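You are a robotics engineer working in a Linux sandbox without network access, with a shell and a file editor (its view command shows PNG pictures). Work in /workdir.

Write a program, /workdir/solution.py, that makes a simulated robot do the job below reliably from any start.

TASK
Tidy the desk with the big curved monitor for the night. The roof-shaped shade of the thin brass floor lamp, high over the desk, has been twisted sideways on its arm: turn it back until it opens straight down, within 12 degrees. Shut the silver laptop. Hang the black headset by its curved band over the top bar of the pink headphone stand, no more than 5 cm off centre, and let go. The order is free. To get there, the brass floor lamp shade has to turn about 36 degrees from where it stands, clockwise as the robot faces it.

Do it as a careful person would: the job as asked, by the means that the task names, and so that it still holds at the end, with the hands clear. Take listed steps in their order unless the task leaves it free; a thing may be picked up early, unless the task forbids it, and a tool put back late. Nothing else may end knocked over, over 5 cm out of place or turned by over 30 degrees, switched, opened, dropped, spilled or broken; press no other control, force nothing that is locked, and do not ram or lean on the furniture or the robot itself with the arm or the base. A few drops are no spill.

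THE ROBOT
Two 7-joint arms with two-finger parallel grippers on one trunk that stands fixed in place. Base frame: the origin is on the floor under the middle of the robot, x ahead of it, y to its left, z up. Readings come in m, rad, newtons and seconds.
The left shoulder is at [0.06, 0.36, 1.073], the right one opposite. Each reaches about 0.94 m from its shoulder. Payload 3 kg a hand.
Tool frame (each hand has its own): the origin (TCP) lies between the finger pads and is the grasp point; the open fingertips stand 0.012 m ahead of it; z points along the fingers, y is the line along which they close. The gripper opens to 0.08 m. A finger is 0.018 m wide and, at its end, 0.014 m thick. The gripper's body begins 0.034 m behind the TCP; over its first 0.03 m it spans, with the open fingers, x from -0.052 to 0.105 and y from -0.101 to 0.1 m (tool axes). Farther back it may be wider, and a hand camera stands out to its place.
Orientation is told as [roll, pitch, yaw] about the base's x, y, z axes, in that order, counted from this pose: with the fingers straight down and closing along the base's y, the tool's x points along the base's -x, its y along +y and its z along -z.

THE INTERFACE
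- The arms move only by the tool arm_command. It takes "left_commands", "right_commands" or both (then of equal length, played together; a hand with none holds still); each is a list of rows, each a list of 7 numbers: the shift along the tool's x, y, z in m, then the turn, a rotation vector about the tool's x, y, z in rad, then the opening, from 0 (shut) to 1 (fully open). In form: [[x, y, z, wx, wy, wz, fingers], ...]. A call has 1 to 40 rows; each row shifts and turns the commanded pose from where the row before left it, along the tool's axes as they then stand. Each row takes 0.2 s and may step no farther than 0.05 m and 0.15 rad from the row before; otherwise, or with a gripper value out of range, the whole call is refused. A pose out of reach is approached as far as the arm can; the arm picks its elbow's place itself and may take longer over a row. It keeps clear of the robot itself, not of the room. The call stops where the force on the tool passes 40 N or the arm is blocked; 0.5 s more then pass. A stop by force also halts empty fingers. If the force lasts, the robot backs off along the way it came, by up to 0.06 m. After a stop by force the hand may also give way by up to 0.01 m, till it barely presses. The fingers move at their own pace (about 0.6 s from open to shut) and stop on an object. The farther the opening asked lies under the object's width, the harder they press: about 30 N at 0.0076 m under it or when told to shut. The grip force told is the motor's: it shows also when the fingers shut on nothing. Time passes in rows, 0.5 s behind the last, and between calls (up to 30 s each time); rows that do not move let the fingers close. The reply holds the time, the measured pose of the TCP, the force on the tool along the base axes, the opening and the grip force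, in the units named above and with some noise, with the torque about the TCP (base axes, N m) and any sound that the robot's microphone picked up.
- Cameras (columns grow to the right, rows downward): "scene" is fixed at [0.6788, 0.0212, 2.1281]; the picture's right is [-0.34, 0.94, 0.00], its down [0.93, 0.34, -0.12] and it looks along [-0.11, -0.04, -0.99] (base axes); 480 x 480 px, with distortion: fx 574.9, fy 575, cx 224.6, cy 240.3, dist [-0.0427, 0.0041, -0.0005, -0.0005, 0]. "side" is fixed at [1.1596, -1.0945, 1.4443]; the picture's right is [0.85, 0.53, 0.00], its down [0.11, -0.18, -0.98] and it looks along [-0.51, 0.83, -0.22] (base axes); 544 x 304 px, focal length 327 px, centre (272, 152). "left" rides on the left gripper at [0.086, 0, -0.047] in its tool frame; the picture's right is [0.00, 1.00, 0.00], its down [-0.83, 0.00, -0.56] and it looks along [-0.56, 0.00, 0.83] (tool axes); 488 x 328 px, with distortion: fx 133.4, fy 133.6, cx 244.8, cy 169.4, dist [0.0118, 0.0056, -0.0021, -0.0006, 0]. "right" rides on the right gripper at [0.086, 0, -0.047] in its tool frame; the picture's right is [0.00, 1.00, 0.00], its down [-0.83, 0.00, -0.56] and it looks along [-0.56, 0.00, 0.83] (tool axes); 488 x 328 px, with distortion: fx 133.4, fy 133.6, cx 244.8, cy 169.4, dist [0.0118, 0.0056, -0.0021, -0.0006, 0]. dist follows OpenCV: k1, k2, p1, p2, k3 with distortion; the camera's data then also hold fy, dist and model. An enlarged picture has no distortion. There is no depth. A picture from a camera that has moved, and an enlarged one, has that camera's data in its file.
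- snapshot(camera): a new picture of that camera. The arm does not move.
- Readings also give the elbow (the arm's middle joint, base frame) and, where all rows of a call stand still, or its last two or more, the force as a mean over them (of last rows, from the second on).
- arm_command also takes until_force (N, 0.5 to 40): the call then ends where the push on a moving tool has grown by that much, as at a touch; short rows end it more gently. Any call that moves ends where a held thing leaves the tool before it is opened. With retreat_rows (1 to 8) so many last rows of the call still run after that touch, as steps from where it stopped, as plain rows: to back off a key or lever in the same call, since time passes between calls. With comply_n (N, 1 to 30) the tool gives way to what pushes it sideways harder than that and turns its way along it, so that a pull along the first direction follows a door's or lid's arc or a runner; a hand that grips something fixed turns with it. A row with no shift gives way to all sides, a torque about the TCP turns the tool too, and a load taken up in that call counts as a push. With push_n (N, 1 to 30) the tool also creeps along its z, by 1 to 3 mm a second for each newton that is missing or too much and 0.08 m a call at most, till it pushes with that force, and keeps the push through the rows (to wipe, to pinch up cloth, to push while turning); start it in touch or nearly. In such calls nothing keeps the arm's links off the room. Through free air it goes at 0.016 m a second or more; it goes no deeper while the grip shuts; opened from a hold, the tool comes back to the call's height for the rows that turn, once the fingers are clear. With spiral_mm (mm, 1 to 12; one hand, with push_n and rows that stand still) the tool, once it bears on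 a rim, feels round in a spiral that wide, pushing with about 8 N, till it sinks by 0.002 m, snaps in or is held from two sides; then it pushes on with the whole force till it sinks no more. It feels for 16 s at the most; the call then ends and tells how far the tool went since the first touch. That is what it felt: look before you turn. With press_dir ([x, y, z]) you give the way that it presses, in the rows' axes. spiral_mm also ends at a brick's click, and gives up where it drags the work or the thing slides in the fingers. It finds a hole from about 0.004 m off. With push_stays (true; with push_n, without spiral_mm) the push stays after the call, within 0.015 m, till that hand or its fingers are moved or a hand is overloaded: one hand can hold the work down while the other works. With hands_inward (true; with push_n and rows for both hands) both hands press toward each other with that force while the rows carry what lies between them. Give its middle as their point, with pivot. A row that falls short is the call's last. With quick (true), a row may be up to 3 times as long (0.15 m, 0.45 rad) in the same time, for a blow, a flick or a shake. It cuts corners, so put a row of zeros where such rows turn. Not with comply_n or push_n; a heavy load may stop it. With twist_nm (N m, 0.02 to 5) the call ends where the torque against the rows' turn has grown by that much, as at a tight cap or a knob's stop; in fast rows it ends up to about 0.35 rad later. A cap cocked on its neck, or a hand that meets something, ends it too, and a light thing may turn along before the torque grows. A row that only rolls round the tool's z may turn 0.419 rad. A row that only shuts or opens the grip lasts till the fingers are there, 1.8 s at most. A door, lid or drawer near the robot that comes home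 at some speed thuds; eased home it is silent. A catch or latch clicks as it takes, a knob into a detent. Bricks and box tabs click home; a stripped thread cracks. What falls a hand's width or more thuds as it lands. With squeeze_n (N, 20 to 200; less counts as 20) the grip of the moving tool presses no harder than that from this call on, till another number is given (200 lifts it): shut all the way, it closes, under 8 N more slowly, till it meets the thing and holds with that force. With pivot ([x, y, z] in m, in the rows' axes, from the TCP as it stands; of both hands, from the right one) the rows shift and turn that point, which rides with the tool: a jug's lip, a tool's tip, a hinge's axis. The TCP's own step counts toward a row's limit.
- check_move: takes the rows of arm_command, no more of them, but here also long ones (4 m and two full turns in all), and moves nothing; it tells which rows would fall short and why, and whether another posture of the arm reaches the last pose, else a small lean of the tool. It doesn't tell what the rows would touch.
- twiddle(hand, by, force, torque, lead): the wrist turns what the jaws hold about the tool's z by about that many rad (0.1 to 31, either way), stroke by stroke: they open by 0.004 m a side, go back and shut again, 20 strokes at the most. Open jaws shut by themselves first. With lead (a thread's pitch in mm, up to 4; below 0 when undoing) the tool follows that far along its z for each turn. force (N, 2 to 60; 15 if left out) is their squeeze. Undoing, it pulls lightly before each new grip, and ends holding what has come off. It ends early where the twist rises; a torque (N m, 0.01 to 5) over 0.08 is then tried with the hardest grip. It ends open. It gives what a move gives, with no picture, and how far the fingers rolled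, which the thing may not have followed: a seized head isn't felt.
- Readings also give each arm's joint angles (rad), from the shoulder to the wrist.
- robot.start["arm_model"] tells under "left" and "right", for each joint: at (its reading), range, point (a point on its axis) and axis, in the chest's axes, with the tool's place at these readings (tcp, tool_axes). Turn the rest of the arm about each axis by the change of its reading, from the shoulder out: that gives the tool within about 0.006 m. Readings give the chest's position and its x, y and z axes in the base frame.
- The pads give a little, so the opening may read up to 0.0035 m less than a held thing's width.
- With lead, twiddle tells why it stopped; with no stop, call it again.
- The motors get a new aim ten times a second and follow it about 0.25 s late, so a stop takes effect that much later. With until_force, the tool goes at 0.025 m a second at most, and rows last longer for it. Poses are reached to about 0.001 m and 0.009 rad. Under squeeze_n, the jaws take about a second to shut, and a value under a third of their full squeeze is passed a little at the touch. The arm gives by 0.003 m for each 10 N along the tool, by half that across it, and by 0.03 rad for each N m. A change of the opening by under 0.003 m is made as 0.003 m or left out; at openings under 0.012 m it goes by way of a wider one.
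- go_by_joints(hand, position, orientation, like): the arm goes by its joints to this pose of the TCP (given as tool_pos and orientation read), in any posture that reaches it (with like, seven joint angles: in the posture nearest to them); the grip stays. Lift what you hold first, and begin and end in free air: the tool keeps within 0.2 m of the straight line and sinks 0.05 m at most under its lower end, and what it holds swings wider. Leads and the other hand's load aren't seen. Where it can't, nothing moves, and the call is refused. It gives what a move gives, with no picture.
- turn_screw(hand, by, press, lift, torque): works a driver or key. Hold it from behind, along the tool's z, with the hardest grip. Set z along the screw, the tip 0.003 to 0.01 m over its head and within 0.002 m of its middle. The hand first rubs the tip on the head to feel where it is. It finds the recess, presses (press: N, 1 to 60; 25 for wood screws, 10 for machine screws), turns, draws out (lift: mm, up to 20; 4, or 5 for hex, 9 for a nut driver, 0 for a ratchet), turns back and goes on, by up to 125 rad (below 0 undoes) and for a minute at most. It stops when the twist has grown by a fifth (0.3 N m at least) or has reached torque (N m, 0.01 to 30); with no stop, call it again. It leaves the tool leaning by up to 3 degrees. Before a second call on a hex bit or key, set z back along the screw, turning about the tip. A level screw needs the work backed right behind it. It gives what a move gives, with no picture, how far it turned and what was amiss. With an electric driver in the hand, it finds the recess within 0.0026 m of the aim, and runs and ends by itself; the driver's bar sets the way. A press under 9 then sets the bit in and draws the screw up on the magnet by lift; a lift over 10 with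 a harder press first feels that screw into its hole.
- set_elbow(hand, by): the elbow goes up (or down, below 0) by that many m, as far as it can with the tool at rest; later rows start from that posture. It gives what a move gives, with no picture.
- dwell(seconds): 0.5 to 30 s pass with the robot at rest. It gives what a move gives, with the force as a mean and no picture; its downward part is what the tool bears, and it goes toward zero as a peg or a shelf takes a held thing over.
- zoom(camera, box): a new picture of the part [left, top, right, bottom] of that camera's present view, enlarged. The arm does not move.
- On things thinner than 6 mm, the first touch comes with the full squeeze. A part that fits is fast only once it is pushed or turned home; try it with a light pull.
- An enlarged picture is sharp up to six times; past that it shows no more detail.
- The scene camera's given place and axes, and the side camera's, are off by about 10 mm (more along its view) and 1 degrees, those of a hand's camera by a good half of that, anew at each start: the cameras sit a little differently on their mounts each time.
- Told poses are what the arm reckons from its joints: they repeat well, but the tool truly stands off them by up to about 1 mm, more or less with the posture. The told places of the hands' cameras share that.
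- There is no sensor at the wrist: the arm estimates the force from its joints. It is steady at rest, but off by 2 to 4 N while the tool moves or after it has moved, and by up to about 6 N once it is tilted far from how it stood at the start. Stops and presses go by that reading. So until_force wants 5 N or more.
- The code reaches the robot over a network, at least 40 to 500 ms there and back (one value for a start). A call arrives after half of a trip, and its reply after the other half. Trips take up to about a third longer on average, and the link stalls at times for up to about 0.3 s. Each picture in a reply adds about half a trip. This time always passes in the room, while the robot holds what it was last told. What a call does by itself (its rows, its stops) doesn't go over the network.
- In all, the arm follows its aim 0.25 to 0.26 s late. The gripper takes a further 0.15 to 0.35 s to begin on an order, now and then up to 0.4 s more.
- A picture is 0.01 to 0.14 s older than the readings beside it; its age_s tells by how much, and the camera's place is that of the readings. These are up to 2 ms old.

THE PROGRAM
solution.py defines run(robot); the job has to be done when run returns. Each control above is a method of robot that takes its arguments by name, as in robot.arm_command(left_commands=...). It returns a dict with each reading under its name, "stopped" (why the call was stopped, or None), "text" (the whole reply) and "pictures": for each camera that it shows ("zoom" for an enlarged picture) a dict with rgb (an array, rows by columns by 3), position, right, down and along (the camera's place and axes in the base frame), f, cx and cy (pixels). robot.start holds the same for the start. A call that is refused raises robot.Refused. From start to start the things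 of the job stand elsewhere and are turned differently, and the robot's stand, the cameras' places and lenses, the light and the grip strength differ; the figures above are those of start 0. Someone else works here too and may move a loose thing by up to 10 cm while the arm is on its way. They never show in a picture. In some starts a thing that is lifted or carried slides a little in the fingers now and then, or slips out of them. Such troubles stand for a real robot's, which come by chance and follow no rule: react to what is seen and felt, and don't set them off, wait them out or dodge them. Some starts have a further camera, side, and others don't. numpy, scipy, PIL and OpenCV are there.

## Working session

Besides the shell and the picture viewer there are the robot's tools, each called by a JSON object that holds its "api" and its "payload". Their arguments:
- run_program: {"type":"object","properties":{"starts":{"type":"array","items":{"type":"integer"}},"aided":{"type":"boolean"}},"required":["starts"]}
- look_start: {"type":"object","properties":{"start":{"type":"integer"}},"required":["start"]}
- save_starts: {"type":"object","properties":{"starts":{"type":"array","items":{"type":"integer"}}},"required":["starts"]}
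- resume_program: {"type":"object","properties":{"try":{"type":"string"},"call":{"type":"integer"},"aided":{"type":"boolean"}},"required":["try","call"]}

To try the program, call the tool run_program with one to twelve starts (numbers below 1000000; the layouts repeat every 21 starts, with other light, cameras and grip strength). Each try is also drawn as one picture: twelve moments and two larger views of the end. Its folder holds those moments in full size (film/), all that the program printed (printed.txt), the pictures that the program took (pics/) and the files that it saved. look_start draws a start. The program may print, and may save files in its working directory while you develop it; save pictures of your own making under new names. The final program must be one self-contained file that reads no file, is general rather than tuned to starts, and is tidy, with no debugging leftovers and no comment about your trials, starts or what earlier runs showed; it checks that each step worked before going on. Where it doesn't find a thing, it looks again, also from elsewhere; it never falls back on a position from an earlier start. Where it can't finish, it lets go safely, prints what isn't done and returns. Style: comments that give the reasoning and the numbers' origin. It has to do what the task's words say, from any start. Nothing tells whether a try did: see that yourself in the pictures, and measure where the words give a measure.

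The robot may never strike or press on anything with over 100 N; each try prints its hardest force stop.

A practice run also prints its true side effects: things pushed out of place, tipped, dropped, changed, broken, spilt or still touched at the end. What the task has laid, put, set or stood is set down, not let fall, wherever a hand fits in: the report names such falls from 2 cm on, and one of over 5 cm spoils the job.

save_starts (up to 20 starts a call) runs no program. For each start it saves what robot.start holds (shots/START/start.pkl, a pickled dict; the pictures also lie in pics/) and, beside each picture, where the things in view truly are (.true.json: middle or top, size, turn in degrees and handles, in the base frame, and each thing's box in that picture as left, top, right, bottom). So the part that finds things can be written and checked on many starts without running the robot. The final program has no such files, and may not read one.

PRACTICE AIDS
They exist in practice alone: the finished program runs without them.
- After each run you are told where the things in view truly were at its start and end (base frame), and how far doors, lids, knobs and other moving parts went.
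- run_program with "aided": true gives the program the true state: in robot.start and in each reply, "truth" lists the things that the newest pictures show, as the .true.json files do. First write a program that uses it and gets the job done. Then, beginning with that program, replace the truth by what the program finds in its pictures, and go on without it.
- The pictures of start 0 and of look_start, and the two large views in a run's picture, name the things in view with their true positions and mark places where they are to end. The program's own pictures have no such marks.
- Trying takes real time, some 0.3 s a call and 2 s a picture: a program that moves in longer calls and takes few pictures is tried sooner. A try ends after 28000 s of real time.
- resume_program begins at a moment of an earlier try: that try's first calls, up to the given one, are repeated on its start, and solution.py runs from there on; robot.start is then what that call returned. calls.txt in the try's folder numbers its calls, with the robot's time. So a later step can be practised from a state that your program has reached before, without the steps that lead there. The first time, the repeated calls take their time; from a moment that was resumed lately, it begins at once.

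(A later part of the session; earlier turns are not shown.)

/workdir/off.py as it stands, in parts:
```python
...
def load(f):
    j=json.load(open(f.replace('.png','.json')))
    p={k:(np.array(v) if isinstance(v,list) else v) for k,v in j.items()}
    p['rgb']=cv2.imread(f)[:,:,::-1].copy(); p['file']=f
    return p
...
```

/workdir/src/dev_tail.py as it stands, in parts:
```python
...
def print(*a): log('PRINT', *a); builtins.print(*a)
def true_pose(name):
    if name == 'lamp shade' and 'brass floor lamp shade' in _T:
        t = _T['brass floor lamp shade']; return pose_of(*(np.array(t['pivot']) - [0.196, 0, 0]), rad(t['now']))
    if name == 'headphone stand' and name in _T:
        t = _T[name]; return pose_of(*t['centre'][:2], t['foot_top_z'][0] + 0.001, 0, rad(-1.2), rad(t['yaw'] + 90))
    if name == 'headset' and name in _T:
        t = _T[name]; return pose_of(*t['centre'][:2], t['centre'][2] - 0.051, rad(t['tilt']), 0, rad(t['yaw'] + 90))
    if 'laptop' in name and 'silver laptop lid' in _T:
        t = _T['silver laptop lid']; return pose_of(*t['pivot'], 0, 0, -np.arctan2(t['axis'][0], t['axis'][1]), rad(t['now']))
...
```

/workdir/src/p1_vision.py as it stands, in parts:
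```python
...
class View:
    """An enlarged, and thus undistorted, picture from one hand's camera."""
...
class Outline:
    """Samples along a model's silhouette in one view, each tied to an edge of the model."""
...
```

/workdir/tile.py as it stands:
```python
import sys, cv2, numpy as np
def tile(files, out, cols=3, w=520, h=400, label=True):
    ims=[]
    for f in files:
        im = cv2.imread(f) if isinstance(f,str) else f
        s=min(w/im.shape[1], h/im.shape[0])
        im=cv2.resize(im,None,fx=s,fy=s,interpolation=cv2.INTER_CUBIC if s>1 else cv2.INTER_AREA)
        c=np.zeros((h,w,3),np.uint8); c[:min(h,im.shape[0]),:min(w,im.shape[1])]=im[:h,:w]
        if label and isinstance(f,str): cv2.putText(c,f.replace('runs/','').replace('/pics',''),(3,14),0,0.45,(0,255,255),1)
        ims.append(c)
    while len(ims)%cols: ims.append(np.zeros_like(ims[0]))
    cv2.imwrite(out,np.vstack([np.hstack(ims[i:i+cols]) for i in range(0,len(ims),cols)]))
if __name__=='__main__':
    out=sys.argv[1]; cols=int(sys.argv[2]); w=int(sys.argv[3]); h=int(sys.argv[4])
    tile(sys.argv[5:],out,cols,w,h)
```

View /workdir/runs/009_start21/film.png

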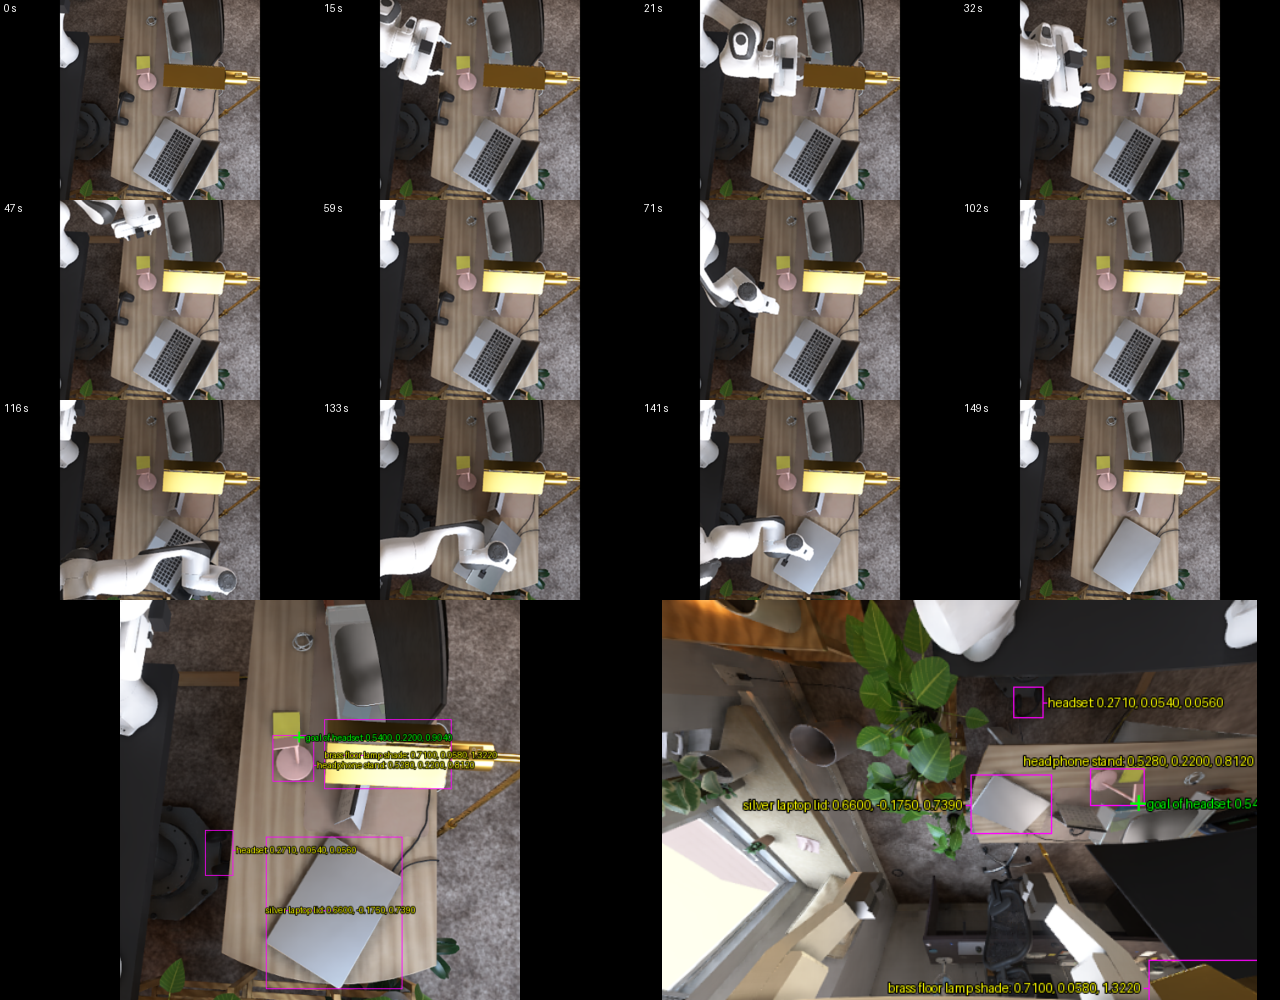

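```bash
cd /workdir; for s in 30 29; do sed -n '/SEARCH headset/,/SEARCH laptop/p' runs/009_start$s/log.txt | cut -c1-190 | grep -v "^  #.* R " ; echo; done; for d in runs/009_start*; do echo $d $(grep -c "FIT headset" $d/log.txt) $(grep "FIT headset" $d/log.txt | sed 's/.*moved//' | tr -d '[],' | awk '{m=sqrt($1*$1+$2*$2+$3*$3); printf "%.1f/%.1f ", m, sqrt($4*$4+$5*$5+$6*$6)}'); done
```

```text
SEARCH headset [36, 37] [0.83 0.99] err [-4.8, -2.1, -4.6, -0.8, -0.1, -0.5, 0.0] ('tilt', 0) 20.4s
  #39 L 9 {} t 69.6 [0.3934, -0.0028, 1.1133] [0.0, 10.0, 0.0] F [-0.6, -0.3, -0.2] gap 0.08 q [0.9, -0.1, -0.1, 2.1, 0.1, 1.3, 0.8] E [0.09, 0.33, 1.4]  
  #41 L 9 {} t 72.3 [0.3902, 0.0504, 1.1091] [0.0, 2.0, -70.0] F [-0.3, -0.2, -1.3] gap 0.08 q [1.0, -0.3, -0.2, 2.3, -0.1, 1.2, -0.4] E [0.06, 0.38, 1.4]  
FIT headset [40, 42] [0.95 0.88] err [-0.6, -1.3, -2.4, 0.2, -0.1, -1.1, 0.0] ('tilt', 0) moved [4.1, 1.7, 2.2, 1.0, 0.1, -0.6, 0.0] mounts [0.7, -3.6, 5.3, 3.4, -2.7, 18.7, 0.0, 0.0, 0.0, 0
  #43 L 10 {} t 75.3 [0.4427, -0.0022, 0.9788] [0.0, 0.0, 2.0] F [0.9, -0.6, -0.4] gap 0.048 q [0.9, 0.1, -0.1, 2.3, 0.0, 0.8, 0.8] E [0.13, 0.29, 1.38]  
FIT headset [44] [0.89] err [1.5, 0.8, -2.5, 0.1, 0.1, -1.3, 0.0] ('tilt', 0) moved [2.0, 1.9, -0.2, -0.1, 0.2, -0.2, 0.0]
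  #45 L 1 {} t 76.5 [0.4445, 0.001, 0.9792] [0.0, 0.0, 1.0] F [0.1, -0.3, -1.7] gap 0.048 q [0.9, 0.1, -0.1, 2.3, 0.0, 0.8, 0.8] E [0.13, 0.29, 1.38]  
FIT headset [46] [0.81] err [1.4, 0.6, -2.6, 0.1, 0.1, -1.3, 0.0] ('tilt', 0) moved [-0.1, -0.2, -0.1, -0.0, -0.0, 0.0, 0.0]
  #47 L 5 {} t 78.4 [0.4443, -0.0009, 0.8895] [0.0, 0.0, 2.0] F [1.1, 0.3, -1.0] gap 0.048 q [0.9, 0.2, -0.1, 2.3, 0.0, 0.6, 0.8] E [0.17, 0.25, 1.36]  
FIT headset [48] [0.85] err [2.3, 0.7, -2.4, 0.1, 0.4, -1.2, 0.0] ('tilt', 0) moved [0.6, 0.1, 0.2, 0.0, 0.3, 0.0, 0.0]
  #49 L 1 {} t 80.5 [0.4443, -0.0007, 0.8897] [0.0, 0.0, 2.0] F [1.1, 0.4, -1.3] gap 0.0156 q [0.9, 0.2, -0.1, 2.3, 0.0, 0.6, 0.8] E [0.17, 0.25, 1.36]  
    truth headset [0.415, -0.002, 0.813] -> [0.415, -0.001, 0.844] 92.0 0
  #50 L 4 {} t 82.0 [0.444, -0.0002, 0.921] [0.0, 0.0, 2.0] F [-0.5, -0.3, -4.5] gap 0.0156 q [0.9, 0.2, -0.1, 2.3, 0.0, 0.7, 0.8] E [0.15, 0.27, 1.37]  
FIT headset [51] [0.7] err [2.2, 0.7, -3.9, 0.2, 0.7, -0.8, 0.0] ('tilt', 0) moved [-0.3, -0.5, -0.7, 0.1, 0.4, -0.5, 0.0]
    truth headset [0.415, -0.001, 0.845] -> [0.415, -0.02, 0.844] 92.0 0
  #52 L 1 {} t 83.1 [0.4435, -0.0188, 0.921] [0.0, 0.0, 2.0] F [0.5, 0.3, -3.0] gap 0.0156 q [0.9, 0.2, -0.1, 2.2, 0.0, 0.7, 0.8] E [0.16, 0.26, 1.37]  
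    truth headset [0.415, -0.02, 0.844] -> [0.485, -0.022, 0.854] 90.0 1
  #53 L 4 {} t 84.6 [0.5131, -0.022, 0.9306] [-0.0, -0.0, -0.0] F [1.3, 0.4, -2.2] gap 0.0156 q [0.9, 0.3, -0.2, 2.1, 0.1, 0.8, 0.7] E [0.18, 0.24, 1.35]  
FIT headset [55, 56] [0.86 0.92] err [2.2, 0.3, -2.9, -0.2, -0.4, -0.7, 0.0] ('tilt', 1) moved [0.8, 0.1, -0.3, 0.1, -0.6, 0.2, 0.0]
FIT headphone stand [57, 58] [0.67 0.8 ] err [4.9, -1.5, 4.1, 0.2, 0.2, 3.6, 0.0]  moved [2.3, -1.1, -0.3, 0.1, 0.2, 4.7, 0.0]
    truth headset [0.485, -0.022, 0.853] -> [0.491, 0.119, 0.852] 94.0 0
  #59 L 9 {} t 91.0 [0.5202, 0.1213, 0.9289] [0.0, -0.0, 4.0] F [0.4, -1.2, -3.2] gap 0.0156 q [0.7, 0.1, -0.2, 2.3, 0.0, 0.7, 0.5] E [0.16, 0.3, 1.38]  
FIT headset [60, 61] [0.81 0.9 ] err [2.4, 1.0, -2.4, 0.1, -0.1, -0.7, 0.0] ('tilt', 0) moved [-0.8, -0.3, 1.1, 0.0, 0.1, 0.1, 0.0]
    truth headset [0.491, 0.119, 0.852] -> [0.49, 0.118, 0.843] 95.0 0
  #62 L 2 {} t 92.7 [0.5192, 0.1203, 0.9196] [0.0, 0.0, 4.0] F [0.6, 0.0, -1.8] gap 0.0156 q [0.7, 0.1, -0.2, 2.3, 0.1, 0.7, 0.5] E [0.17, 0.29, 1.37]  
    truth headset [0.49, 0.118, 0.843] -> [0.49, 0.118, 0.829] 95.0 0
  #63 L 9 {'until_force': 6} t 95.1 [0.519, 0.1208, 0.9051] [-0.0, 0.0, 4.0] F [-1.7, -0.4, 1.5] gap 0.0156 q [0.7, 0.2, -0.2, 2.3, 0.1, 0.6, 0.5] E [0.17, 0.29, 1.37]  
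  #64 L 1 {} t 97.1 [0.5187, 0.1209, 0.9053] [0.0, 0.0, 4.0] F [-0.6, -0.7, -1.2] gap 0.0238 q [0.7, 0.2, -0.2, 2.3, 0.1, 0.6, 0.5] E [0.17, 0.29, 1.37]  
  #65 L 1 {} t 98.3 [0.5187, 0.1209, 0.9053] [0.0, 0.0, 4.0] F [-0.5, -0.5, -1.1] gap 0.0636 q [0.7, 0.2, -0.2, 2.3, 0.1, 0.6, 0.5] E [0.17, 0.29, 1.37]  
  #66 L 5 {} t 100.2 [0.5178, 0.1217, 0.9935] [-0.0, -1.0, 4.0] F [2.1, -0.2, 0.3] gap 0.0636 q [0.7, -0.0, -0.2, 2.3, 0.0, 0.8, 0.6] E [0.13, 0.32, 1.39]  
FIT headset [67, 68] [0.85 0.98] err [1.6, 0.8, -2.4, 0.1, -0.8, -1.4, 0.0] ('tilt', 1) moved [-1.2, 1.2, -0.4, 0.2, -1.0, -0.2, 0.0]
  #70 L 11 {} t 106.3 [0.3016, 0.2197, 1.3511] [0.0, -0.0, -0.0] F [0.3, 0.2, -2.1] gap 0.0636 q [0.7, -0.7, -0.1, 2.0, -0.1, 1.9, 0.6] E [-0.05, 0.46, 1.36]  
  #72 L 1 {} t 108.0 [0.3004, 0.2204, 1.35] [0.0, 1.0, -0.0] F [-0.3, -0.4, -1.4] gap 0.0636 q [0.7, -0.7, -0.1, 2.0, -0.1, 1.9, 0.6] E [-0.05, 0.46, 1.36]  
SEARCH laptop [73, 74] [0.85 0.98] err [-10.0, -7.4, -6.2, -0.0, 0.0, -0.2, -0.4]  104.6s

SEARCH headset [36, 37] [0.73 0.96] err [-2.6, -2.5, -2.8, 0.8, 0.1, 0.3, 0.0] ('tilt', 0) 12.6s
  #39 L 12 {} t 75.0 [0.3406, -0.1794, 1.1149] [1.0, 10.0, 0.0] F [-0.3, -0.4, 1.8] gap 0.08 q [0.9, 0.2, 0.1, 1.7, 0.1, 1.4, 1.0] E [0.14, 0.23, 1.36]  
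  #41 L 9 {} t 78.1 [0.3367, -0.1269, 1.1112] [-1.0, 2.0, -70.0] F [0.4, 1.2, 1.5] gap 0.08 q [0.9, 0.0, 0.2, 1.9, -0.0, 1.2, -0.2] E [0.11, 0.28, 1.39]  
FIT headset [40, 42] [0.98 0.9 ] err [0.5, 0.1, -1.4, -0.3, -0.1, -0.6, 0.0] ('tilt', 0) moved [2.2, 2.4, 1.4, -1.1, -0.1, -0.8, 0.0] mounts [2.5, 7.1, 19.5, 14.3, -2.5, 12.2, 0.0, 0.0, 0.0,
  #43 L 4 {} t 80.4 [0.3593, -0.2048, 0.9806] [-0.0, 0.0, -93.0] F [0.3, -0.1, 0.5] gap 0.048 q [0.9, 0.4, 0.2, 1.8, -0.1, 1.0, -0.5] E [0.16, 0.2, 1.34]  
FIT headset [44] [0.91] err [1.5, -0.9, -1.4, -0.1, 0.1, -0.5, 0.0] ('tilt', 0) moved [1.1, -0.8, 0.0, 0.2, 0.2, 0.0, 0.0]
  #45 L 5 {} t 82.8 [0.3599, -0.207, 0.8898] [-0.0, -0.0, -93.0] F [0.3, 0.3, 1.5] gap 0.048 q [0.9, 0.5, 0.1, 1.9, -0.1, 0.8, -0.5] E [0.18, 0.17, 1.31]  
FIT headset [46] [0.77] err [1.7, -1.7, -1.2, -0.3, 0.2, -0.7, 0.0] ('tilt', 0) moved [0.1, -0.7, 0.2, -0.2, 0.2, -0.1, 0.0]
  #47 L 1 {} t 85.3 [0.3598, -0.207, 0.8899] [-0.0, -0.0, -93.0] F [0.4, 0.3, 1.2] gap 0.0157 q [0.9, 0.5, 0.1, 1.9, -0.1, 0.8, -0.5] E [0.18, 0.17, 1.31]  
    truth headset [0.36, -0.178, 0.813] -> [0.36, -0.178, 0.844] 178.0 1
  #48 L 4 {} t 87.0 [0.3599, -0.207, 0.9215] [-0.0, -0.0, -93.0] F [-0.7, 1.0, -1.7] gap 0.0157 q [0.9, 0.5, 0.2, 1.8, -0.1, 0.8, -0.5] E [0.17, 0.18, 1.32]  
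FIT headset [49] [0.73] err [1.6, -1.0, -1.4, -0.9, -0.3, -0.7, 0.0] ('tilt', 1) moved [0.3, 0.4, -0.7, -0.6, -0.5, -0.0, 0.0]
    truth headset [0.36, -0.178, 0.844] -> [0.494, -0.072, 0.847] -90.0 4
  #50 L 21 {} t 92.7 [0.5175, -0.0722, 0.9278] [1.0, -0.0, -0.0] F [0.0, 0.5, -0.1] gap 0.0157 q [0.9, 0.4, -0.2, 1.9, 0.1, 0.8, 0.7] E [0.19, 0.21, 1.33]  
FIT headset [52, 53] [0.89 0.91] err [1.3, 2.0, -2.0, -0.0, -3.7, -0.4, 0.0] ('tilt', 4) moved [9.0, 0.3, -2.8, -0.1, -3.4, -0.2, 0.0]
FIT headphone stand [54, 55] [0.94 0.78] err [3.6, 0.2, 3.0, 0.8, -0.2, -0.3, 0.0]  moved [1.1, 0.8, -0.6, 0.9, -0.1, -0.1, 0.0]
    truth headset [0.494, -0.072, 0.848] -> [0.489, 0.069, 0.85] -90.0 0
  #56 L 8 {} t 100.2 [0.5176, 0.0683, 0.9283] [1.0, 4.0, 0.0] F [1.1, -0.1, -2.3] gap 0.0157 q [0.8, 0.2, -0.2, 2.2, 0.1, 0.8, 0.5] E [0.18, 0.27, 1.36]  
FIT headset [57, 58] [0.8 0.9] err [1.9, 1.8, -1.7, 0.2, 0.2, 0.0, 0.0] ('tilt', 0) moved [0.1, 0.0, 0.0, -0.0, -0.0, 0.1, 0.0]
    truth headset [0.488, 0.069, 0.85] -> [0.49, 0.067, 0.841] -90.0 0
  #59 L 2 {} t 102.5 [0.5187, 0.0675, 0.9195] [1.0, 3.0, -0.0] F [1.1, 1.4, -1.4] gap 0.0157 q [0.8, 0.2, -0.2, 2.2, 0.1, 0.8, 0.5] E [0.18, 0.27, 1.36]  
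    truth headset [0.49, 0.067, 0.841] -> [0.49, 0.067, 0.829] -90.0 0
  #60 L 9 {'until_force': 6} t 105.4 [0.519, 0.0673, 0.9072] [1.0, 4.0, -0.0] F [-1.1, 1.5, -0.9] gap 0.0157 q [0.8, 0.3, -0.2, 2.2, 0.1, 0.8, 0.5] E [0.18, 0.26, 1.36] stopped in row 9 (lef
  #61 L 1 {} t 107.2 [0.5191, 0.0673, 0.9073] [1.0, 4.0, 0.0] F [0.3, 0.1, 1.8] gap 0.0238 q [0.8, 0.3, -0.2, 2.2, 0.1, 0.8, 0.5] E [0.18, 0.26, 1.36]  
  #62 L 1 {} t 108.6 [0.519, 0.0673, 0.9072] [1.0, 4.0, 0.0] F [0.4, 0.1, 1.9] gap 0.0637 q [0.8, 0.3, -0.2, 2.2, 0.1, 0.8, 0.5] E [0.18, 0.26, 1.36]  
  #63 L 5 {} t 110.4 [0.5183, 0.068, 0.9967] [1.0, 4.0, 0.0] F [0.7, 0.5, 0.9] gap 0.0637 q [0.8, 0.1, -0.2, 2.1, 0.1, 1.0, 0.5] E [0.15, 0.29, 1.38]  
FIT headset [64, 65] [0.85 0.98] err [1.0, 1.6, -1.2, -0.1, -1.8, -0.3, 0.0] ('tilt', 2) moved [-0.8, -0.9, -0.3, -0.0, -1.9, 0.2, 0.0]
  #67 L 12 {} t 117.8 [0.299, 0.2204, 1.3497] [-0.0, -0.0, -0.0] F [0.4, 0.5, 0.5] gap 0.0637 q [0.8, -0.8, -0.1, 2.0, -0.1, 1.9, 0.6] E [-0.05, 0.47, 1.36]  
  #69 L 1 {} t 119.8 [0.3003, 0.2192, 1.3501] [0.0, 0.0, -0.0] F [-0.2, 0.3, 1.4] gap 0.0637 q [0.8, -0.7, -0.1, 2.0, -0.1, 1.9, 0.6] E [-0.04, 0.47, 1.36]  
SEARCH laptop [70, 71] [0.76 1.  ] err [-3.6, -5.3, -4.0, 0.0, 0.0, 0.1, -0.3]  115.9s

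runs/009_start20 7 1.2/0.6 1.5/0.2 0.5/0.1 0.2/0.4 17.3/7.2 0.6/0.2 1.1/0.5
runs/009_start21 3 3.9/0.8 2.6/0.4 1.0/0.2
runs/009_start22 7 1.7/0.9 0.8/0.2 0.5/0.1 0.6/1.1 0.7/1.2 11.2/5.1 1.9/1.0
runs/009_start23 7 3.3/0.5 0.8/0.2 0.8/0.0 0.7/0.5 0.8/0.3 0.9/0.1 0.7/1.3
runs/009_start24 7 1.4/0.5 1.3/0.2 1.0/0.2 0.4/0.4 8.8/4.4 1.1/0.2 1.6/1.6
runs/009_start25 7 5.4/1.3 1.3/0.1 0.6/0.1 1.3/1.2 0.9/0.6 0.7/0.2 1.3/0.2
runs/009_start26 7 2.6/1.4 0.4/0.2 0.8/0.1 0.8/0.5 1.0/0.3 0.6/0.1 1.6/0.4
runs/009_start27 7 1.7/1.0 0.5/0.1 0.4/0.1 0.9/0.4 0.5/0.3 7.7/3.2 1.3/0.4
runs/009_start28 7 2.7/0.9 1.2/0.1 0.3/0.1 0.3/0.5 0.7/0.2 0.7/0.1 1.1/0.4
runs/009_start29 7 3.5/1.4 1.4/0.3 0.7/0.3 0.9/0.8 9.4/3.4 0.1/0.1 1.2/1.9
runs/009_start30 8 5.0/1.2 2.8/0.3 0.2/0.0 0.6/0.3 0.9/0.6 0.9/0.6 1.4/0.1 1.7/1.0
runs/009_start31 7 2.4/0.4 0.7/0.2 0.5/0.3 0.8/0.4 0.5/0.5 0.7/0.3 2.3/0.9
```

```bash
cd /workdir; for k in "SEARCH lamp" "FIT lamp" "SEARCH headphone" "FIT headphone" "SEARCH headset" "SEARCH laptop" "FIT laptop"; do grep -H "$k" runs/009_start*/log.txt | sed 's/runs.009_start//; s/.log.txt//; s/moved.*//; s/lamp shade//; s/headphone stand//; s/, 0.0\] /]/' | cut -c1-120; echo; done
```

```text
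20:SEARCH  [3, 4] [0.89 0.64] err [6.4, 5.5, 1.9, -0.7, -0.0, -0.3] 5.1s
21:SEARCH  [3, 4] [0.52 0.57] err [1.1, -1.5, 0.2, 2.8, -0.0, 1.8] 5.4s
22:SEARCH  [3, 4] [0.84 0.58] err [5.7, 9.1, -5.1, -0.2, -0.0, -0.2] 5.0s
23:SEARCH  [3, 4] [0.88 0.47] err [20.3, 1.7, -1.9, 0.6, -0.0, 0.4] 2.5s
24:SEARCH  [3, 4] [0.77 0.58] err [-7.3, 6.5, -0.5, 0.6, 0.0, -0.3] 5.1s
25:SEARCH  [3, 4] [0.77 0.61] err [11.9, 2.8, 0.3, -0.4, -0.1, 0.1] 3.2s
26:SEARCH  [3, 4] [0.62 0.59] err [-7.4, 2.6, 2.9, 4.4, -0.1, 1.4] 3.0s
27:SEARCH  [3, 4] [0.84 0.57] err [-0.0, 9.6, -5.0, -0.4, -0.0, 0.5] 5.5s
28:SEARCH  [3, 4] [0.72 0.8 ] err [2.9, 10.6, 3.8, -0.8, -0.1, -0.5] 4.7s
29:SEARCH  [3, 4] [0.69 0.71] err [-4.0, 6.2, -2.1, 0.2, -0.1, 0.3] 5.2s
30:SEARCH  [3, 4] [0.79 0.6 ] err [4.8, 2.5, 1.3, -0.6, -0.0, -0.1] 3.3s
31:SEARCH  [3, 4] [0.82 0.64] err [7.3, 7.2, -3.7, -1.0, -0.0, -0.2] 5.5s

20:FIT  [7, 9, 11] [0.65 0.92 0.67] err [1.2, -5.6, 1.7, -0.2, -0.0, 0.1] 
20:FIT  [19, 21] [0.93 0.81] err [3.8, -7.2, 3.4, -0.0, -0.0, 0.4] 
21:FIT  [7, 9, 11] [0.58 0.85 0.58] err [0.7, -2.3, 3.4, -0.9, 0.0, 1.0] 
21:FIT  [19, 21] [0.97 0.74] err [1.7, -4.7, 5.0, -0.3, 0.0, 1.5] 
22:FIT  [7, 9, 11] [0.66 0.9  0.6 ] err [1.0, -2.4, -2.1, -0.5, 0.1, 0.2] 
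22:FIT  [19, 21] [0.95 0.88] err [2.0, -6.7, 0.4, -0.3, 0.1, 0.9] 
23:FIT  [7, 9, 11] [0.65 0.91 0.65] err [1.1, -2.5, 2.9, -0.5, 0.0, 0.5] 
23:FIT  [19, 21] [0.97 0.84] err [2.5, -3.3, 4.6, -0.2, 0.0, 0.6] 
24:FIT  [7, 9, 11] [0.49 0.87 0.61] err [0.8, -1.5, 3.4, 0.1, 0.1, 0.2] 
24:FIT  [19, 21] [0.94 0.85] err [2.9, -4.6, 4.3, 0.3, 0.2, -0.7] 
25:FIT  [7, 9, 11] [0.56 0.95 0.63] err [-0.0, -5.3, 11.0, -0.3, 0.0, 0.3] 
25:FIT  [19, 21] [0.93 0.84] err [0.2, -5.6, 10.7, -0.2, 0.1, 0.4] 
26:FIT  [7, 9, 11] [0.6  0.89 0.7 ] err [0.7, -3.0, 6.0, -0.4, -0.0, 0.7] 
26:FIT  [19, 21] [0.93 0.78] err [2.2, -5.1, 6.0, -0.1, -0.0, 0.7] 
27:FIT  [7, 9, 11] [0.56 0.95 0.63] err [1.9, -2.2, 4.7, -0.2, -0.1, 0.1] 
27:FIT  [19, 21] [0.96 0.88] err [1.9, -2.5, 4.9, 0.1, -0.1, 0.0] 
28:FIT  [7, 9, 11] [0.66 0.92 0.62] err [1.0, -1.6, -0.0, -0.2, 0.0, 0.5] 
28:FIT  [19, 21] [0.92 0.84] err [1.3, -1.8, 1.6, -0.1, 0.0, 0.2] 
29:FIT  [7, 9, 11] [0.49 0.87 0.59] err [0.7, -1.6, 2.2, -0.2, -0.1, 0.3] 
29:FIT  [19, 21] [0.94 0.84] err [3.5, -8.6, 3.7, 0.0, -0.1, -0.6] 
30:FIT  [7, 9, 11] [0.49 0.86 0.94] err [0.4, -2.0, 16.1, 0.2, 0.1, -0.7] 
30:FIT  [19, 21] [0.93 0.83] err [5.0, 0.4, 13.4, 0.9, 0.1, -2.2] 
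31:FIT  [7, 9, 11] [0.65 0.91 0.6 ] err [0.7, -1.1, -1.1, -0.3, 0.1, 0.3] 
31:FIT  [19, 21] [0.96 0.82] err [1.7, -2.8, 0.3, -0.3, 0.2, 0.4] 

20:SEARCH  [25, 26] [0.75 0.6 ] err [3.8, -0.3, 2.7, 0.1, 0.9, 3.6] 4.0s
21:SEARCH  [25, 26] [0.6  0.51] err [0.4, 7.9, 2.0, 0.0, -0.8, 2.3] 6.2s
22:SEARCH  [25, 26] [0.71 0.6 ] err [-0.3, 2.0, 1.7, -0.0, 0.2, 3.5] 4.0s
23:SEARCH  [25, 26] [0.71 0.62] err [3.3, 4.2, 1.8, 0.1, 0.1, 5.3] 7.1s
24:SEARCH  [25, 26] [0.94 0.58] err [-5.7, -14.0, 4.3, -0.1, -0.4, 3.1] 4.2s
25:SEARCH  [25, 26] [0.58 0.49] err [8.7, -0.0, 3.6, 0.0, 0.9, 3.9] 4.2s
26:SEARCH  [25, 26] [0.74 0.51] err [4.1, 3.8, 4.2, -0.1, 0.6, 0.2] 3.7s
27:SEARCH  [25, 26] [0.81 0.52] err [5.6, 1.2, 1.0, 0.1, -0.9, 27.4] 8.1s
28:SEARCH  [25, 26] [0.75 0.7 ] err [1.6, 4.5, 1.1, 0.0, -0.6, 4.0] 4.1s
29:SEARCH  [25, 26] [0.85 0.67] err [-3.7, -16.5, 4.8, 0.1, 1.3, 1.8] 9.6s
30:SEARCH  [25, 26] [0.64 0.58] err [4.0, -13.4, 2.4, -0.1, 0.5, 6.2] 6.9s
31:SEARCH  [25, 26] [0.81 0.51] err [-1.7, 2.9, 0.8, 0.1, -0.4, -1.7] 7.8s

20:FIT  [29, 31, 33] [0.98 0.98 0.83] err [2.7, -0.7, 2.9, 0.1, -0.4, -0.3] 
20:FIT  [54, 55] [0.98 0.78] err [3.0, 0.0, 1.5, 0.4, 0.2, 0.2] 
21:FIT  [29, 31, 33] [0.96 0.92 0.87] err [2.6, 1.1, 5.5, 0.4, -0.1, -0.1] 
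22:FIT  [29, 31, 33] [0.96 0.87 0.93] err [2.2, 0.8, 1.3, 0.1, -0.2, 0.3] 
22:FIT  [54, 55] [0.98 0.48] err [0.8, -0.9, 0.5, 0.5, 0.4, 0.9] 
23:FIT  [29, 31, 33] [0.97 0.99 0.95] err [3.5, -0.2, 2.2, -0.1, -0.4, -0.1] 
23:FIT  [54, 55] [0.97 0.78] err [2.1, 0.1, 1.7, 0.3, 0.2, 0.6] 
24:FIT  [29, 31, 33] [0.87 0.98 0.94] err [1.1, 0.2, 2.9, -0.1, -0.0, -0.0] 
24:FIT  [54, 55] [0.93 0.76] err [3.1, 0.1, 2.3, 0.7, -0.1, 0.1] 
25:FIT  [29, 31, 33] [0.98 0.88 0.93] err [3.1, -1.3, 7.2, 0.2, -0.4, -0.2] 
25:FIT  [55, 56] [0.98 0.76] err [2.2, -2.5, 6.0, 0.7, 0.2, 0.2] 
26:FIT  [29, 31, 33] [0.99 0.98 0.91] err [3.3, 0.2, 5.1, 0.2, -0.3, -0.0] 
26:FIT  [55, 56] [0.9  0.76] err [2.4, -2.0, 4.5, 1.0, -0.4, 0.6] 
27:FIT  [29, 31, 33] [0.98 0.92 0.96] err [4.2, -1.0, 3.0, -0.1, -0.3, -0.1] 
27:FIT  [55, 56] [0.92 0.73] err [2.9, -2.3, 2.5, 0.7, -0.6, 1.1] 
28:FIT  [29, 31, 33] [0.8  0.91 0.94] err [2.1, 0.8, 2.7, 0.0, -0.2, 0.4] 
28:FIT  [55, 56] [0.97 0.75] err [0.1, -0.5, 1.9, 0.5, 0.2, 0.7] 
29:FIT  [29, 31, 33] [0.99 0.96 0.95] err [2.5, -0.6, 3.6, -0.1, -0.1, -0.2] 
29:FIT  [54, 55] [0.94 0.78] err [3.6, 0.2, 3.0, 0.8, -0.2, -0.3] 
30:FIT  [29, 31, 33] [0.94 0.92 0.84] err [2.6, -0.3, 4.4, 0.1, -0.1, -1.1] 
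30:FIT  [57, 58] [0.67 0.8 ] err [4.9, -1.5, 4.1, 0.2, 0.2, 3.6] 
31:FIT  [29, 31, 33] [0.95 0.96 0.95] err [1.9, 0.1, 1.8, -0.0, -0.1, 0.1] 
31:FIT  [54, 55] [0.95 0.77] err [1.0, 0.1, 1.3, 0.4, 0.4, 0.5] 

20:SEARCH headset [36, 37] [0.9  0.97] err [0.5, -0.3, -2.2, -0.1, 0.0, 0.5]('tilt', 0) 7.9s
21:SEARCH headset [36, 37] [0.73 0.93] err [0.9, 3.6, -3.1, 0.6, 0.0, 0.3]('tilt', 0) 7.9s
22:SEARCH headset [36, 37] [0.91 0.98] err [-1.5, 1.3, -2.8, -0.6, -0.1, 0.0]('tilt', 0) 15.8s
23:SEARCH headset [36, 37] [0.87 0.99] err [3.1, 2.0, -2.4, 0.5, -0.0, 0.4]('tilt', 0) 20.6s
24:SEARCH headset [36, 37] [0.82 0.97] err [-1.8, -0.0, -2.3, 0.0, -0.1, -0.6]('tilt', 0) 17.2s
25:SEARCH headset [36, 37] [0.89 0.97] err [2.6, -2.2, -3.6, -0.9, -0.2, 0.8]('tilt', 0) 20.8s
26:SEARCH headset [36, 37] [0.83 0.96] err [1.1, 1.8, -2.7, -1.1, -0.1, 0.5]('tilt', 0) 7.8s
27:SEARCH headset [36, 37] [0.91 0.97] err [1.1, -1.5, -2.8, -0.7, -0.2, 0.0]('tilt', 0) 8.1s
28:SEARCH headset [36, 37] [0.96 0.98] err [1.2, 2.2, -2.1, -0.5, -0.1, 0.8]('tilt', 0) 13.1s
29:SEARCH headset [36, 37] [0.73 0.96] err [-2.6, -2.5, -2.8, 0.8, 0.1, 0.3]('tilt', 0) 12.6s
30:SEARCH headset [36, 37] [0.83 0.99] err [-4.8, -2.1, -4.6, -0.8, -0.1, -0.5]('tilt', 0) 20.4s
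31:SEARCH headset [36, 37] [0.87 0.93] err [0.6, 1.0, -3.0, 0.2, 0.0, -0.4]('tilt', 0) 12.7s

20:SEARCH laptop [70, 71] [0.84 0.98] err [0.9, -1.1, -3.0, 0.0, 0.0, 0.2, -0.3]  80.4s
21:SEARCH laptop [51, 52] [0.81 0.98] err [3.8, 2.8, -6.3, 0.0, 0.0, 0.5, -0.2]  71.2s
22:SEARCH laptop [70, 71] [0.85 0.99] err [2.2, 2.5, -4.5, 0.0, 0.0, 0.3, -0.2]  87.0s
23:SEARCH laptop [70, 71] [0.83 0.98] err [2.3, 0.4, -2.8, 0.0, 0.0, 0.3, -0.1]  99.5s
24:SEARCH laptop [70, 71] [0.72 0.99] err [-5.3, -3.0, -3.3, -0.0, 0.0, 0.4, 0.2]  99.2s
25:SEARCH laptop [71, 72] [0.85 1.  ] err [1.5, -2.7, -4.9, 0.0, 0.0, 0.3, -0.2]  89.1s
26:SEARCH laptop [71, 72] [0.87 0.94] err [2.5, 1.4, -4.6, 0.0, 0.0, 0.3, -0.2]  116.0s
27:SEARCH laptop [71, 72] [0.85 0.96] err [0.2, -0.4, -2.2, -0.0, 0.0, 0.3, -0.4]  115.7s
28:SEARCH laptop [71, 72] [0.82 1.  ] err [1.9, 2.5, -3.4, 0.0, 0.0, 0.3] 112.2s
29:SEARCH laptop [70, 71] [0.76 1.  ] err [-3.6, -5.3, -4.0, 0.0, 0.0, 0.1, -0.3]  115.9s
30:SEARCH laptop [73, 74] [0.85 0.98] err [-10.0, -7.4, -6.2, -0.0, 0.0, -0.2, -0.4]  104.6s
31:SEARCH laptop [70, 71] [0.83 0.99] err [0.5, 1.4, -3.5, 0.0, 0.0, 0.3, -0.1]  112.9s

20:FIT laptop [74, 76, 78] [0.76 0.77 0.8 ] err [1.3, 0.4, -1.4, 0.0, 0.0, 0.4, -0.3]  
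21:FIT laptop [55, 57, 59] [0.77 0.77 0.81] err [0.3, 0.5, 2.0, 0.0, 0.0, 0.5, -0.4]  
22:FIT laptop [74, 76, 78] [0.73 0.77 0.79] err [1.9, -1.1, 1.5, 0.0, 0.0, -0.1, -0.3]  
23:FIT laptop [74, 76, 78] [0.8  0.78 0.81] err [-0.7, 0.7, -0.1, 0.0, 0.0, 0.1, -0.4]  
24:FIT laptop [74, 76, 78] [0.72 0.74 0.78] err [0.9, 0.2, 0.7, 0.0, 0.0, 0.3, -0.2]  
25:FIT laptop [75, 77, 79] [0.76 0.77 0.8 ] err [1.2, 0.0, 0.9, 0.0, 0.0, 0.3, -0.4]  
26:FIT laptop [75, 77, 79] [0.78 0.77 0.79] err [-0.5, -1.1, 0.5, -0.0, 0.0, 0.3, -0.5]  
27:FIT laptop [75, 77, 79] [0.77 0.79 0.82] err [1.7, 0.2, 0.3, -0.0, 0.0, 0.5, -0.5]  
28:FIT laptop [75, 77, 79] [0.76 0.78 0.8 ] err [-0.5, 0.0, -0.2, 0.0, 0.0, 0.1, -0.3]  
29:FIT laptop [74, 76, 78] [0.77 0.78 0.82] err [-1.5, -0.6, -0.5, -0.0, 0.0, 0.4, -0.3]  
30:FIT laptop [77, 79, 81] [0.77 0.78 0.81] err [-0.5, -1.6, -3.3, -0.0, 0.0, -0.1, -0.4]  
31:FIT laptop [74, 76, 78] [0.74 0.77 0.8 ] err [1.0, -0.8, 1.7, 0.0, 0.0, 0.2, -0.4]  
```

```bash
cd /workdir; ls runs/009_start20/pics | grep png | tr '\n' ' '; P=runs/009_start20/pics; python3 tile.py view/a.png 3 600 402 $P/053_zoom.png $P/058_zoom.png $P/065_zoom.png $P/052_zoom.png $P/055_zoom.png $P/054_zoom.png $P/007_zoom.png $P/009_zoom.png $P/011_zoom.png
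```

```text
000_left.png 000_right.png 000_scene.png 000_side.png 003_zoom.png 004_zoom.png 008_zoom.png 010_zoom.png 013_zoom.png 023_zoom.png 026_zoom.png 030_zoom.png 031_zoom.png 035_zoom.png 037_zoom.png 040_zoom.png 043_zoom.png 044_zoom.png 048_zoom.png 050_zoom.png 053_zoom.png 055_zoom.png 058_zoom.png 062_zoom.png 063_zoom.png 064_zoom.png 065_zoom.png 068_zoom.png 069_zoom.png 076_zoom.png 077_zoom.png 083_zoom.png 084_zoom.png 088_zoom.png 090_zoom.png 093_zoom.png 112_zoom.png 114_zoom.png [ WARN:0@0.032] global loadsave.cpp:275 findDecoder imread_('runs/009_start20/pics/052_zoom.png'): can't open/read file: check file path/integrity
Traceback (most recent call last):
  File "/workdir/tile.py", line 15, in <module>
    tile(sys.argv[5:],out,cols,w,h)
    ~~~~^^^^^^^^^^^^^^^^^^^^^^^^^^^
  File "/workdir/tile.py", line 6, in tile
    s=min(w/im.shape[1], h/im.shape[0])
            ^^^^^^^^
AttributeError: 'NoneType' object has no attribute 'shape'
```

View /workdir/view/a.png

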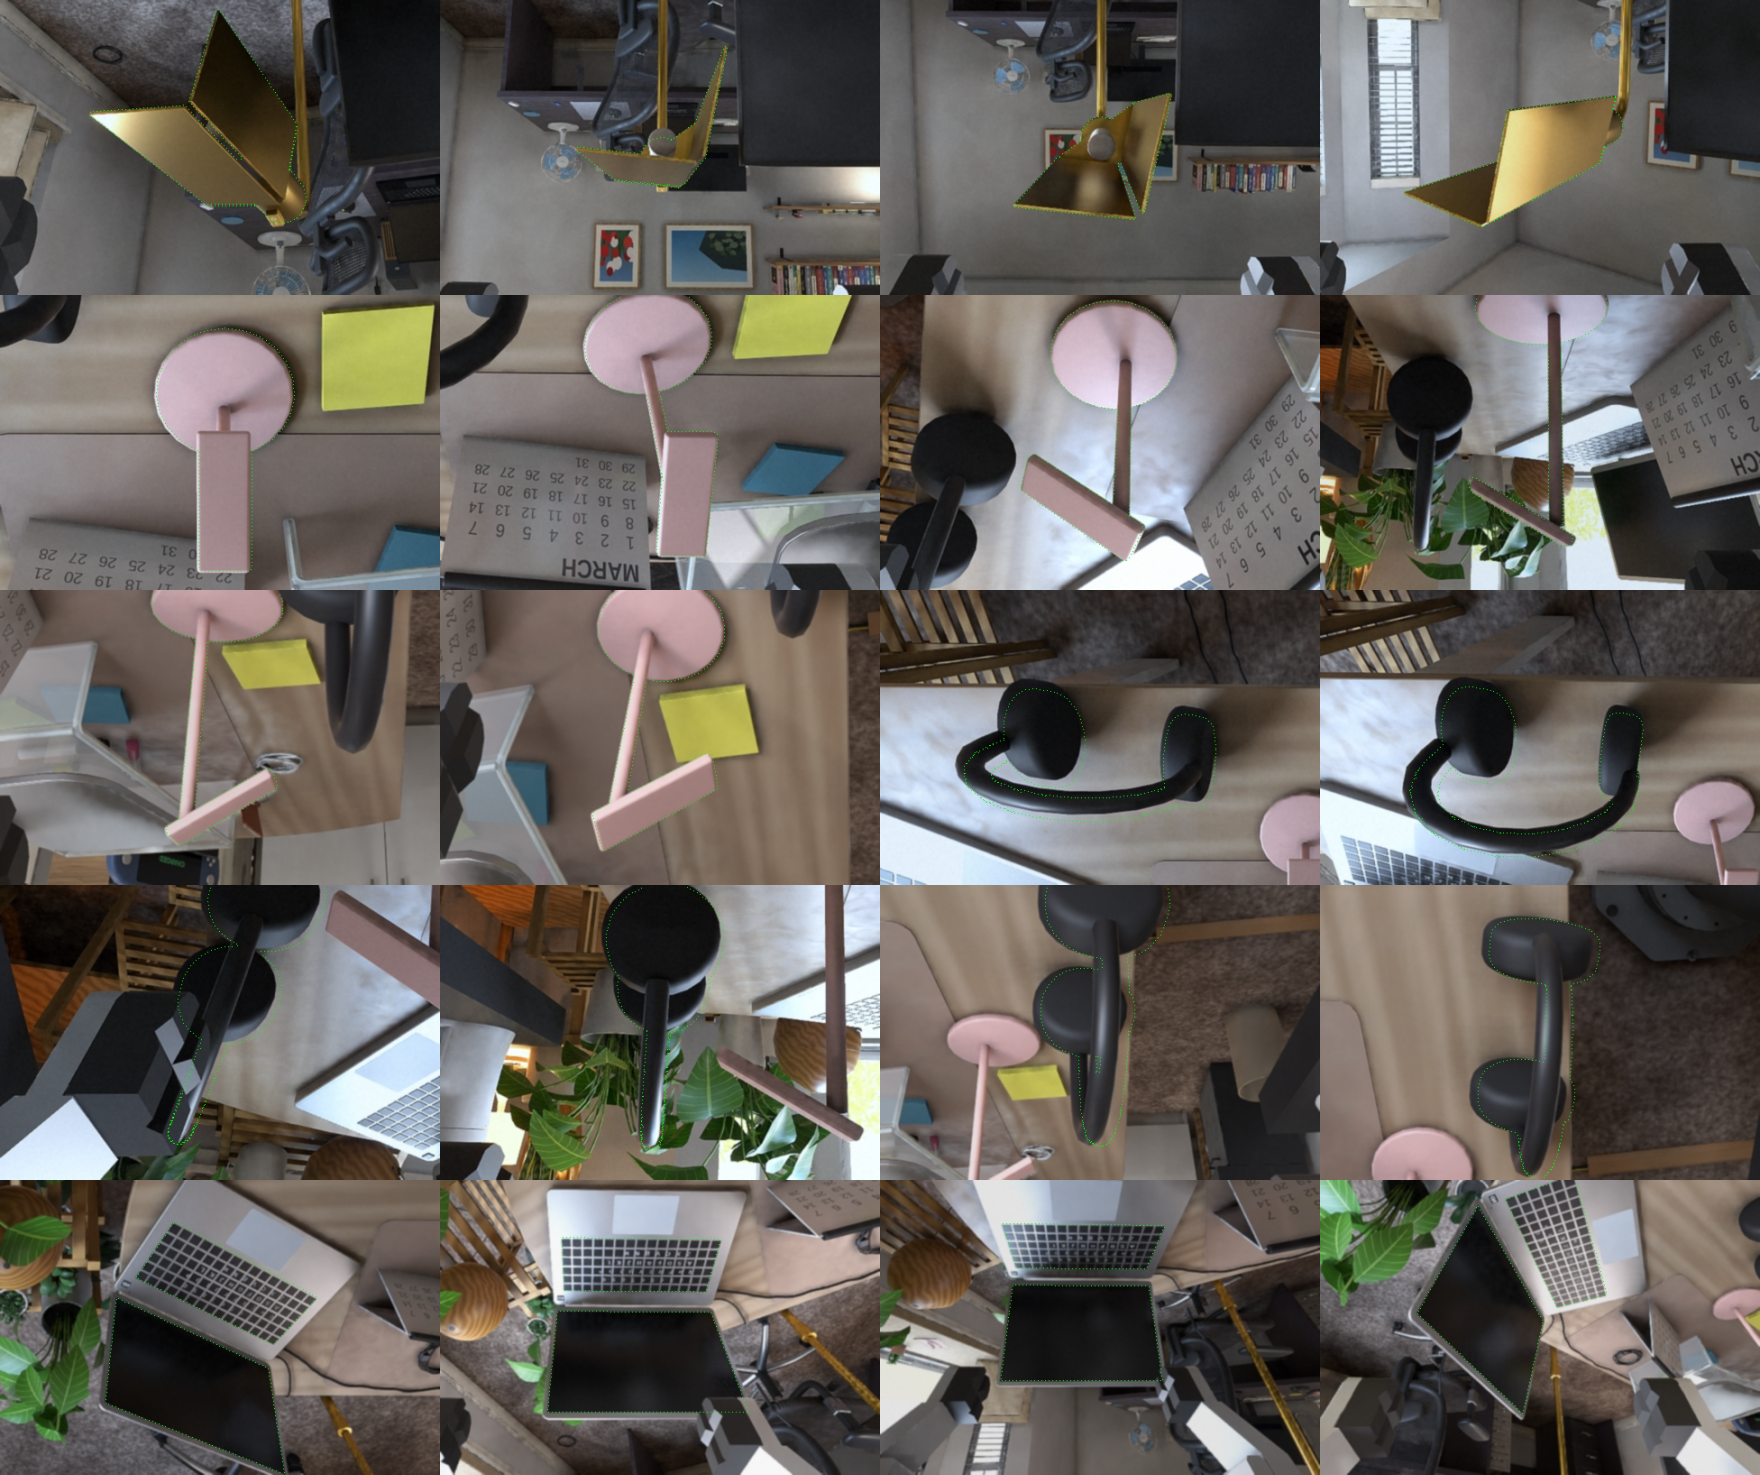

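```bash
cd /workdir; cat > rep.py <<'E'
"""offline replay helpers"""
import sys,time,pickle,cv2,glob,re,numpy as np
exec(open('/workdir/src/p1_vision.py').read()+open('/workdir/src/p2_arm.py').read()+open('/workdir/src/p3_job.py').read())
from off import load
from tile import tile
np.set_printoptions(precision=4,suppress=True,linewidth=220)
THINGS={t.name:t for t in list(globals().values()) if isinstance(t,Thing)}
U=np.array([1000,1000,1000,57.3,57.3,57.3,57.3])
def entries(d):
    D=pickle.load(open(d+'/dump.pkl','rb'))
    files=sorted(glob.glob(d+'/pics/*_zoom.png'))
    ns=sorted({n for e in D for n,h in e['views']})
    for e in D:
        e['files']=[files[e['idx'][k]] if 'idx' in e else files[ns.index(n)] for k,(n,h) in enumerate(e['views'])]
    return D
def views(e): return [View(load(f),h) for f,(n,h) in zip(e['files'],e['views'])]
def draw(thing,pose,vs,mounts,scale=1):
    ims=[]
    for v in vs:
        im=cv2.resize(v.rgb[:,:,::-1].clip(0,255).astype(np.uint8),None,fx=scale,fy=scale,interpolation=cv2.INTER_CUBIC)
        for u in Outline(thing,pose,v,mounts).pixels: cv2.circle(im,tuple(int(round(a)) for a in (u+.5)*scale-.5),0 if scale==1 else 1,(0,255,0),-1)
        ims.append(im)
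    return ims
E
python3 - <<'E'
from rep import *
D=entries('runs/009_start20')
for i,e in enumerate(D): print(i,e['kind'],e['name'],[f[-12:-9] for f in e['files']])
f=D[10]['files']+D[12]['files'][1:]+D[11]['files']+D[13]['files'][1:]+D[1]['files']
tile(f,'view/b.png',3,600,402)
E
```

```text
0 search lamp shade ['003', '004']
1 fit lamp shade ['008', '010', '013']
2 fit lamp shade ['023', '026']
3 search headphone stand ['030', '031']
4 fit headphone stand ['035', '037', '040']
5 search headset ['043', '044']
6 fit headset ['048', '050']
7 fit headset ['053']
8 fit headset ['055']
9 fit headset ['058']
10 fit headset ['062', '063']
11 fit headphone stand ['064', '065']
12 fit headset ['068', '069']
13 fit headset ['076', '077']
14 search laptop ['083', '084']
15 fit laptop ['088', '090', '093']
```

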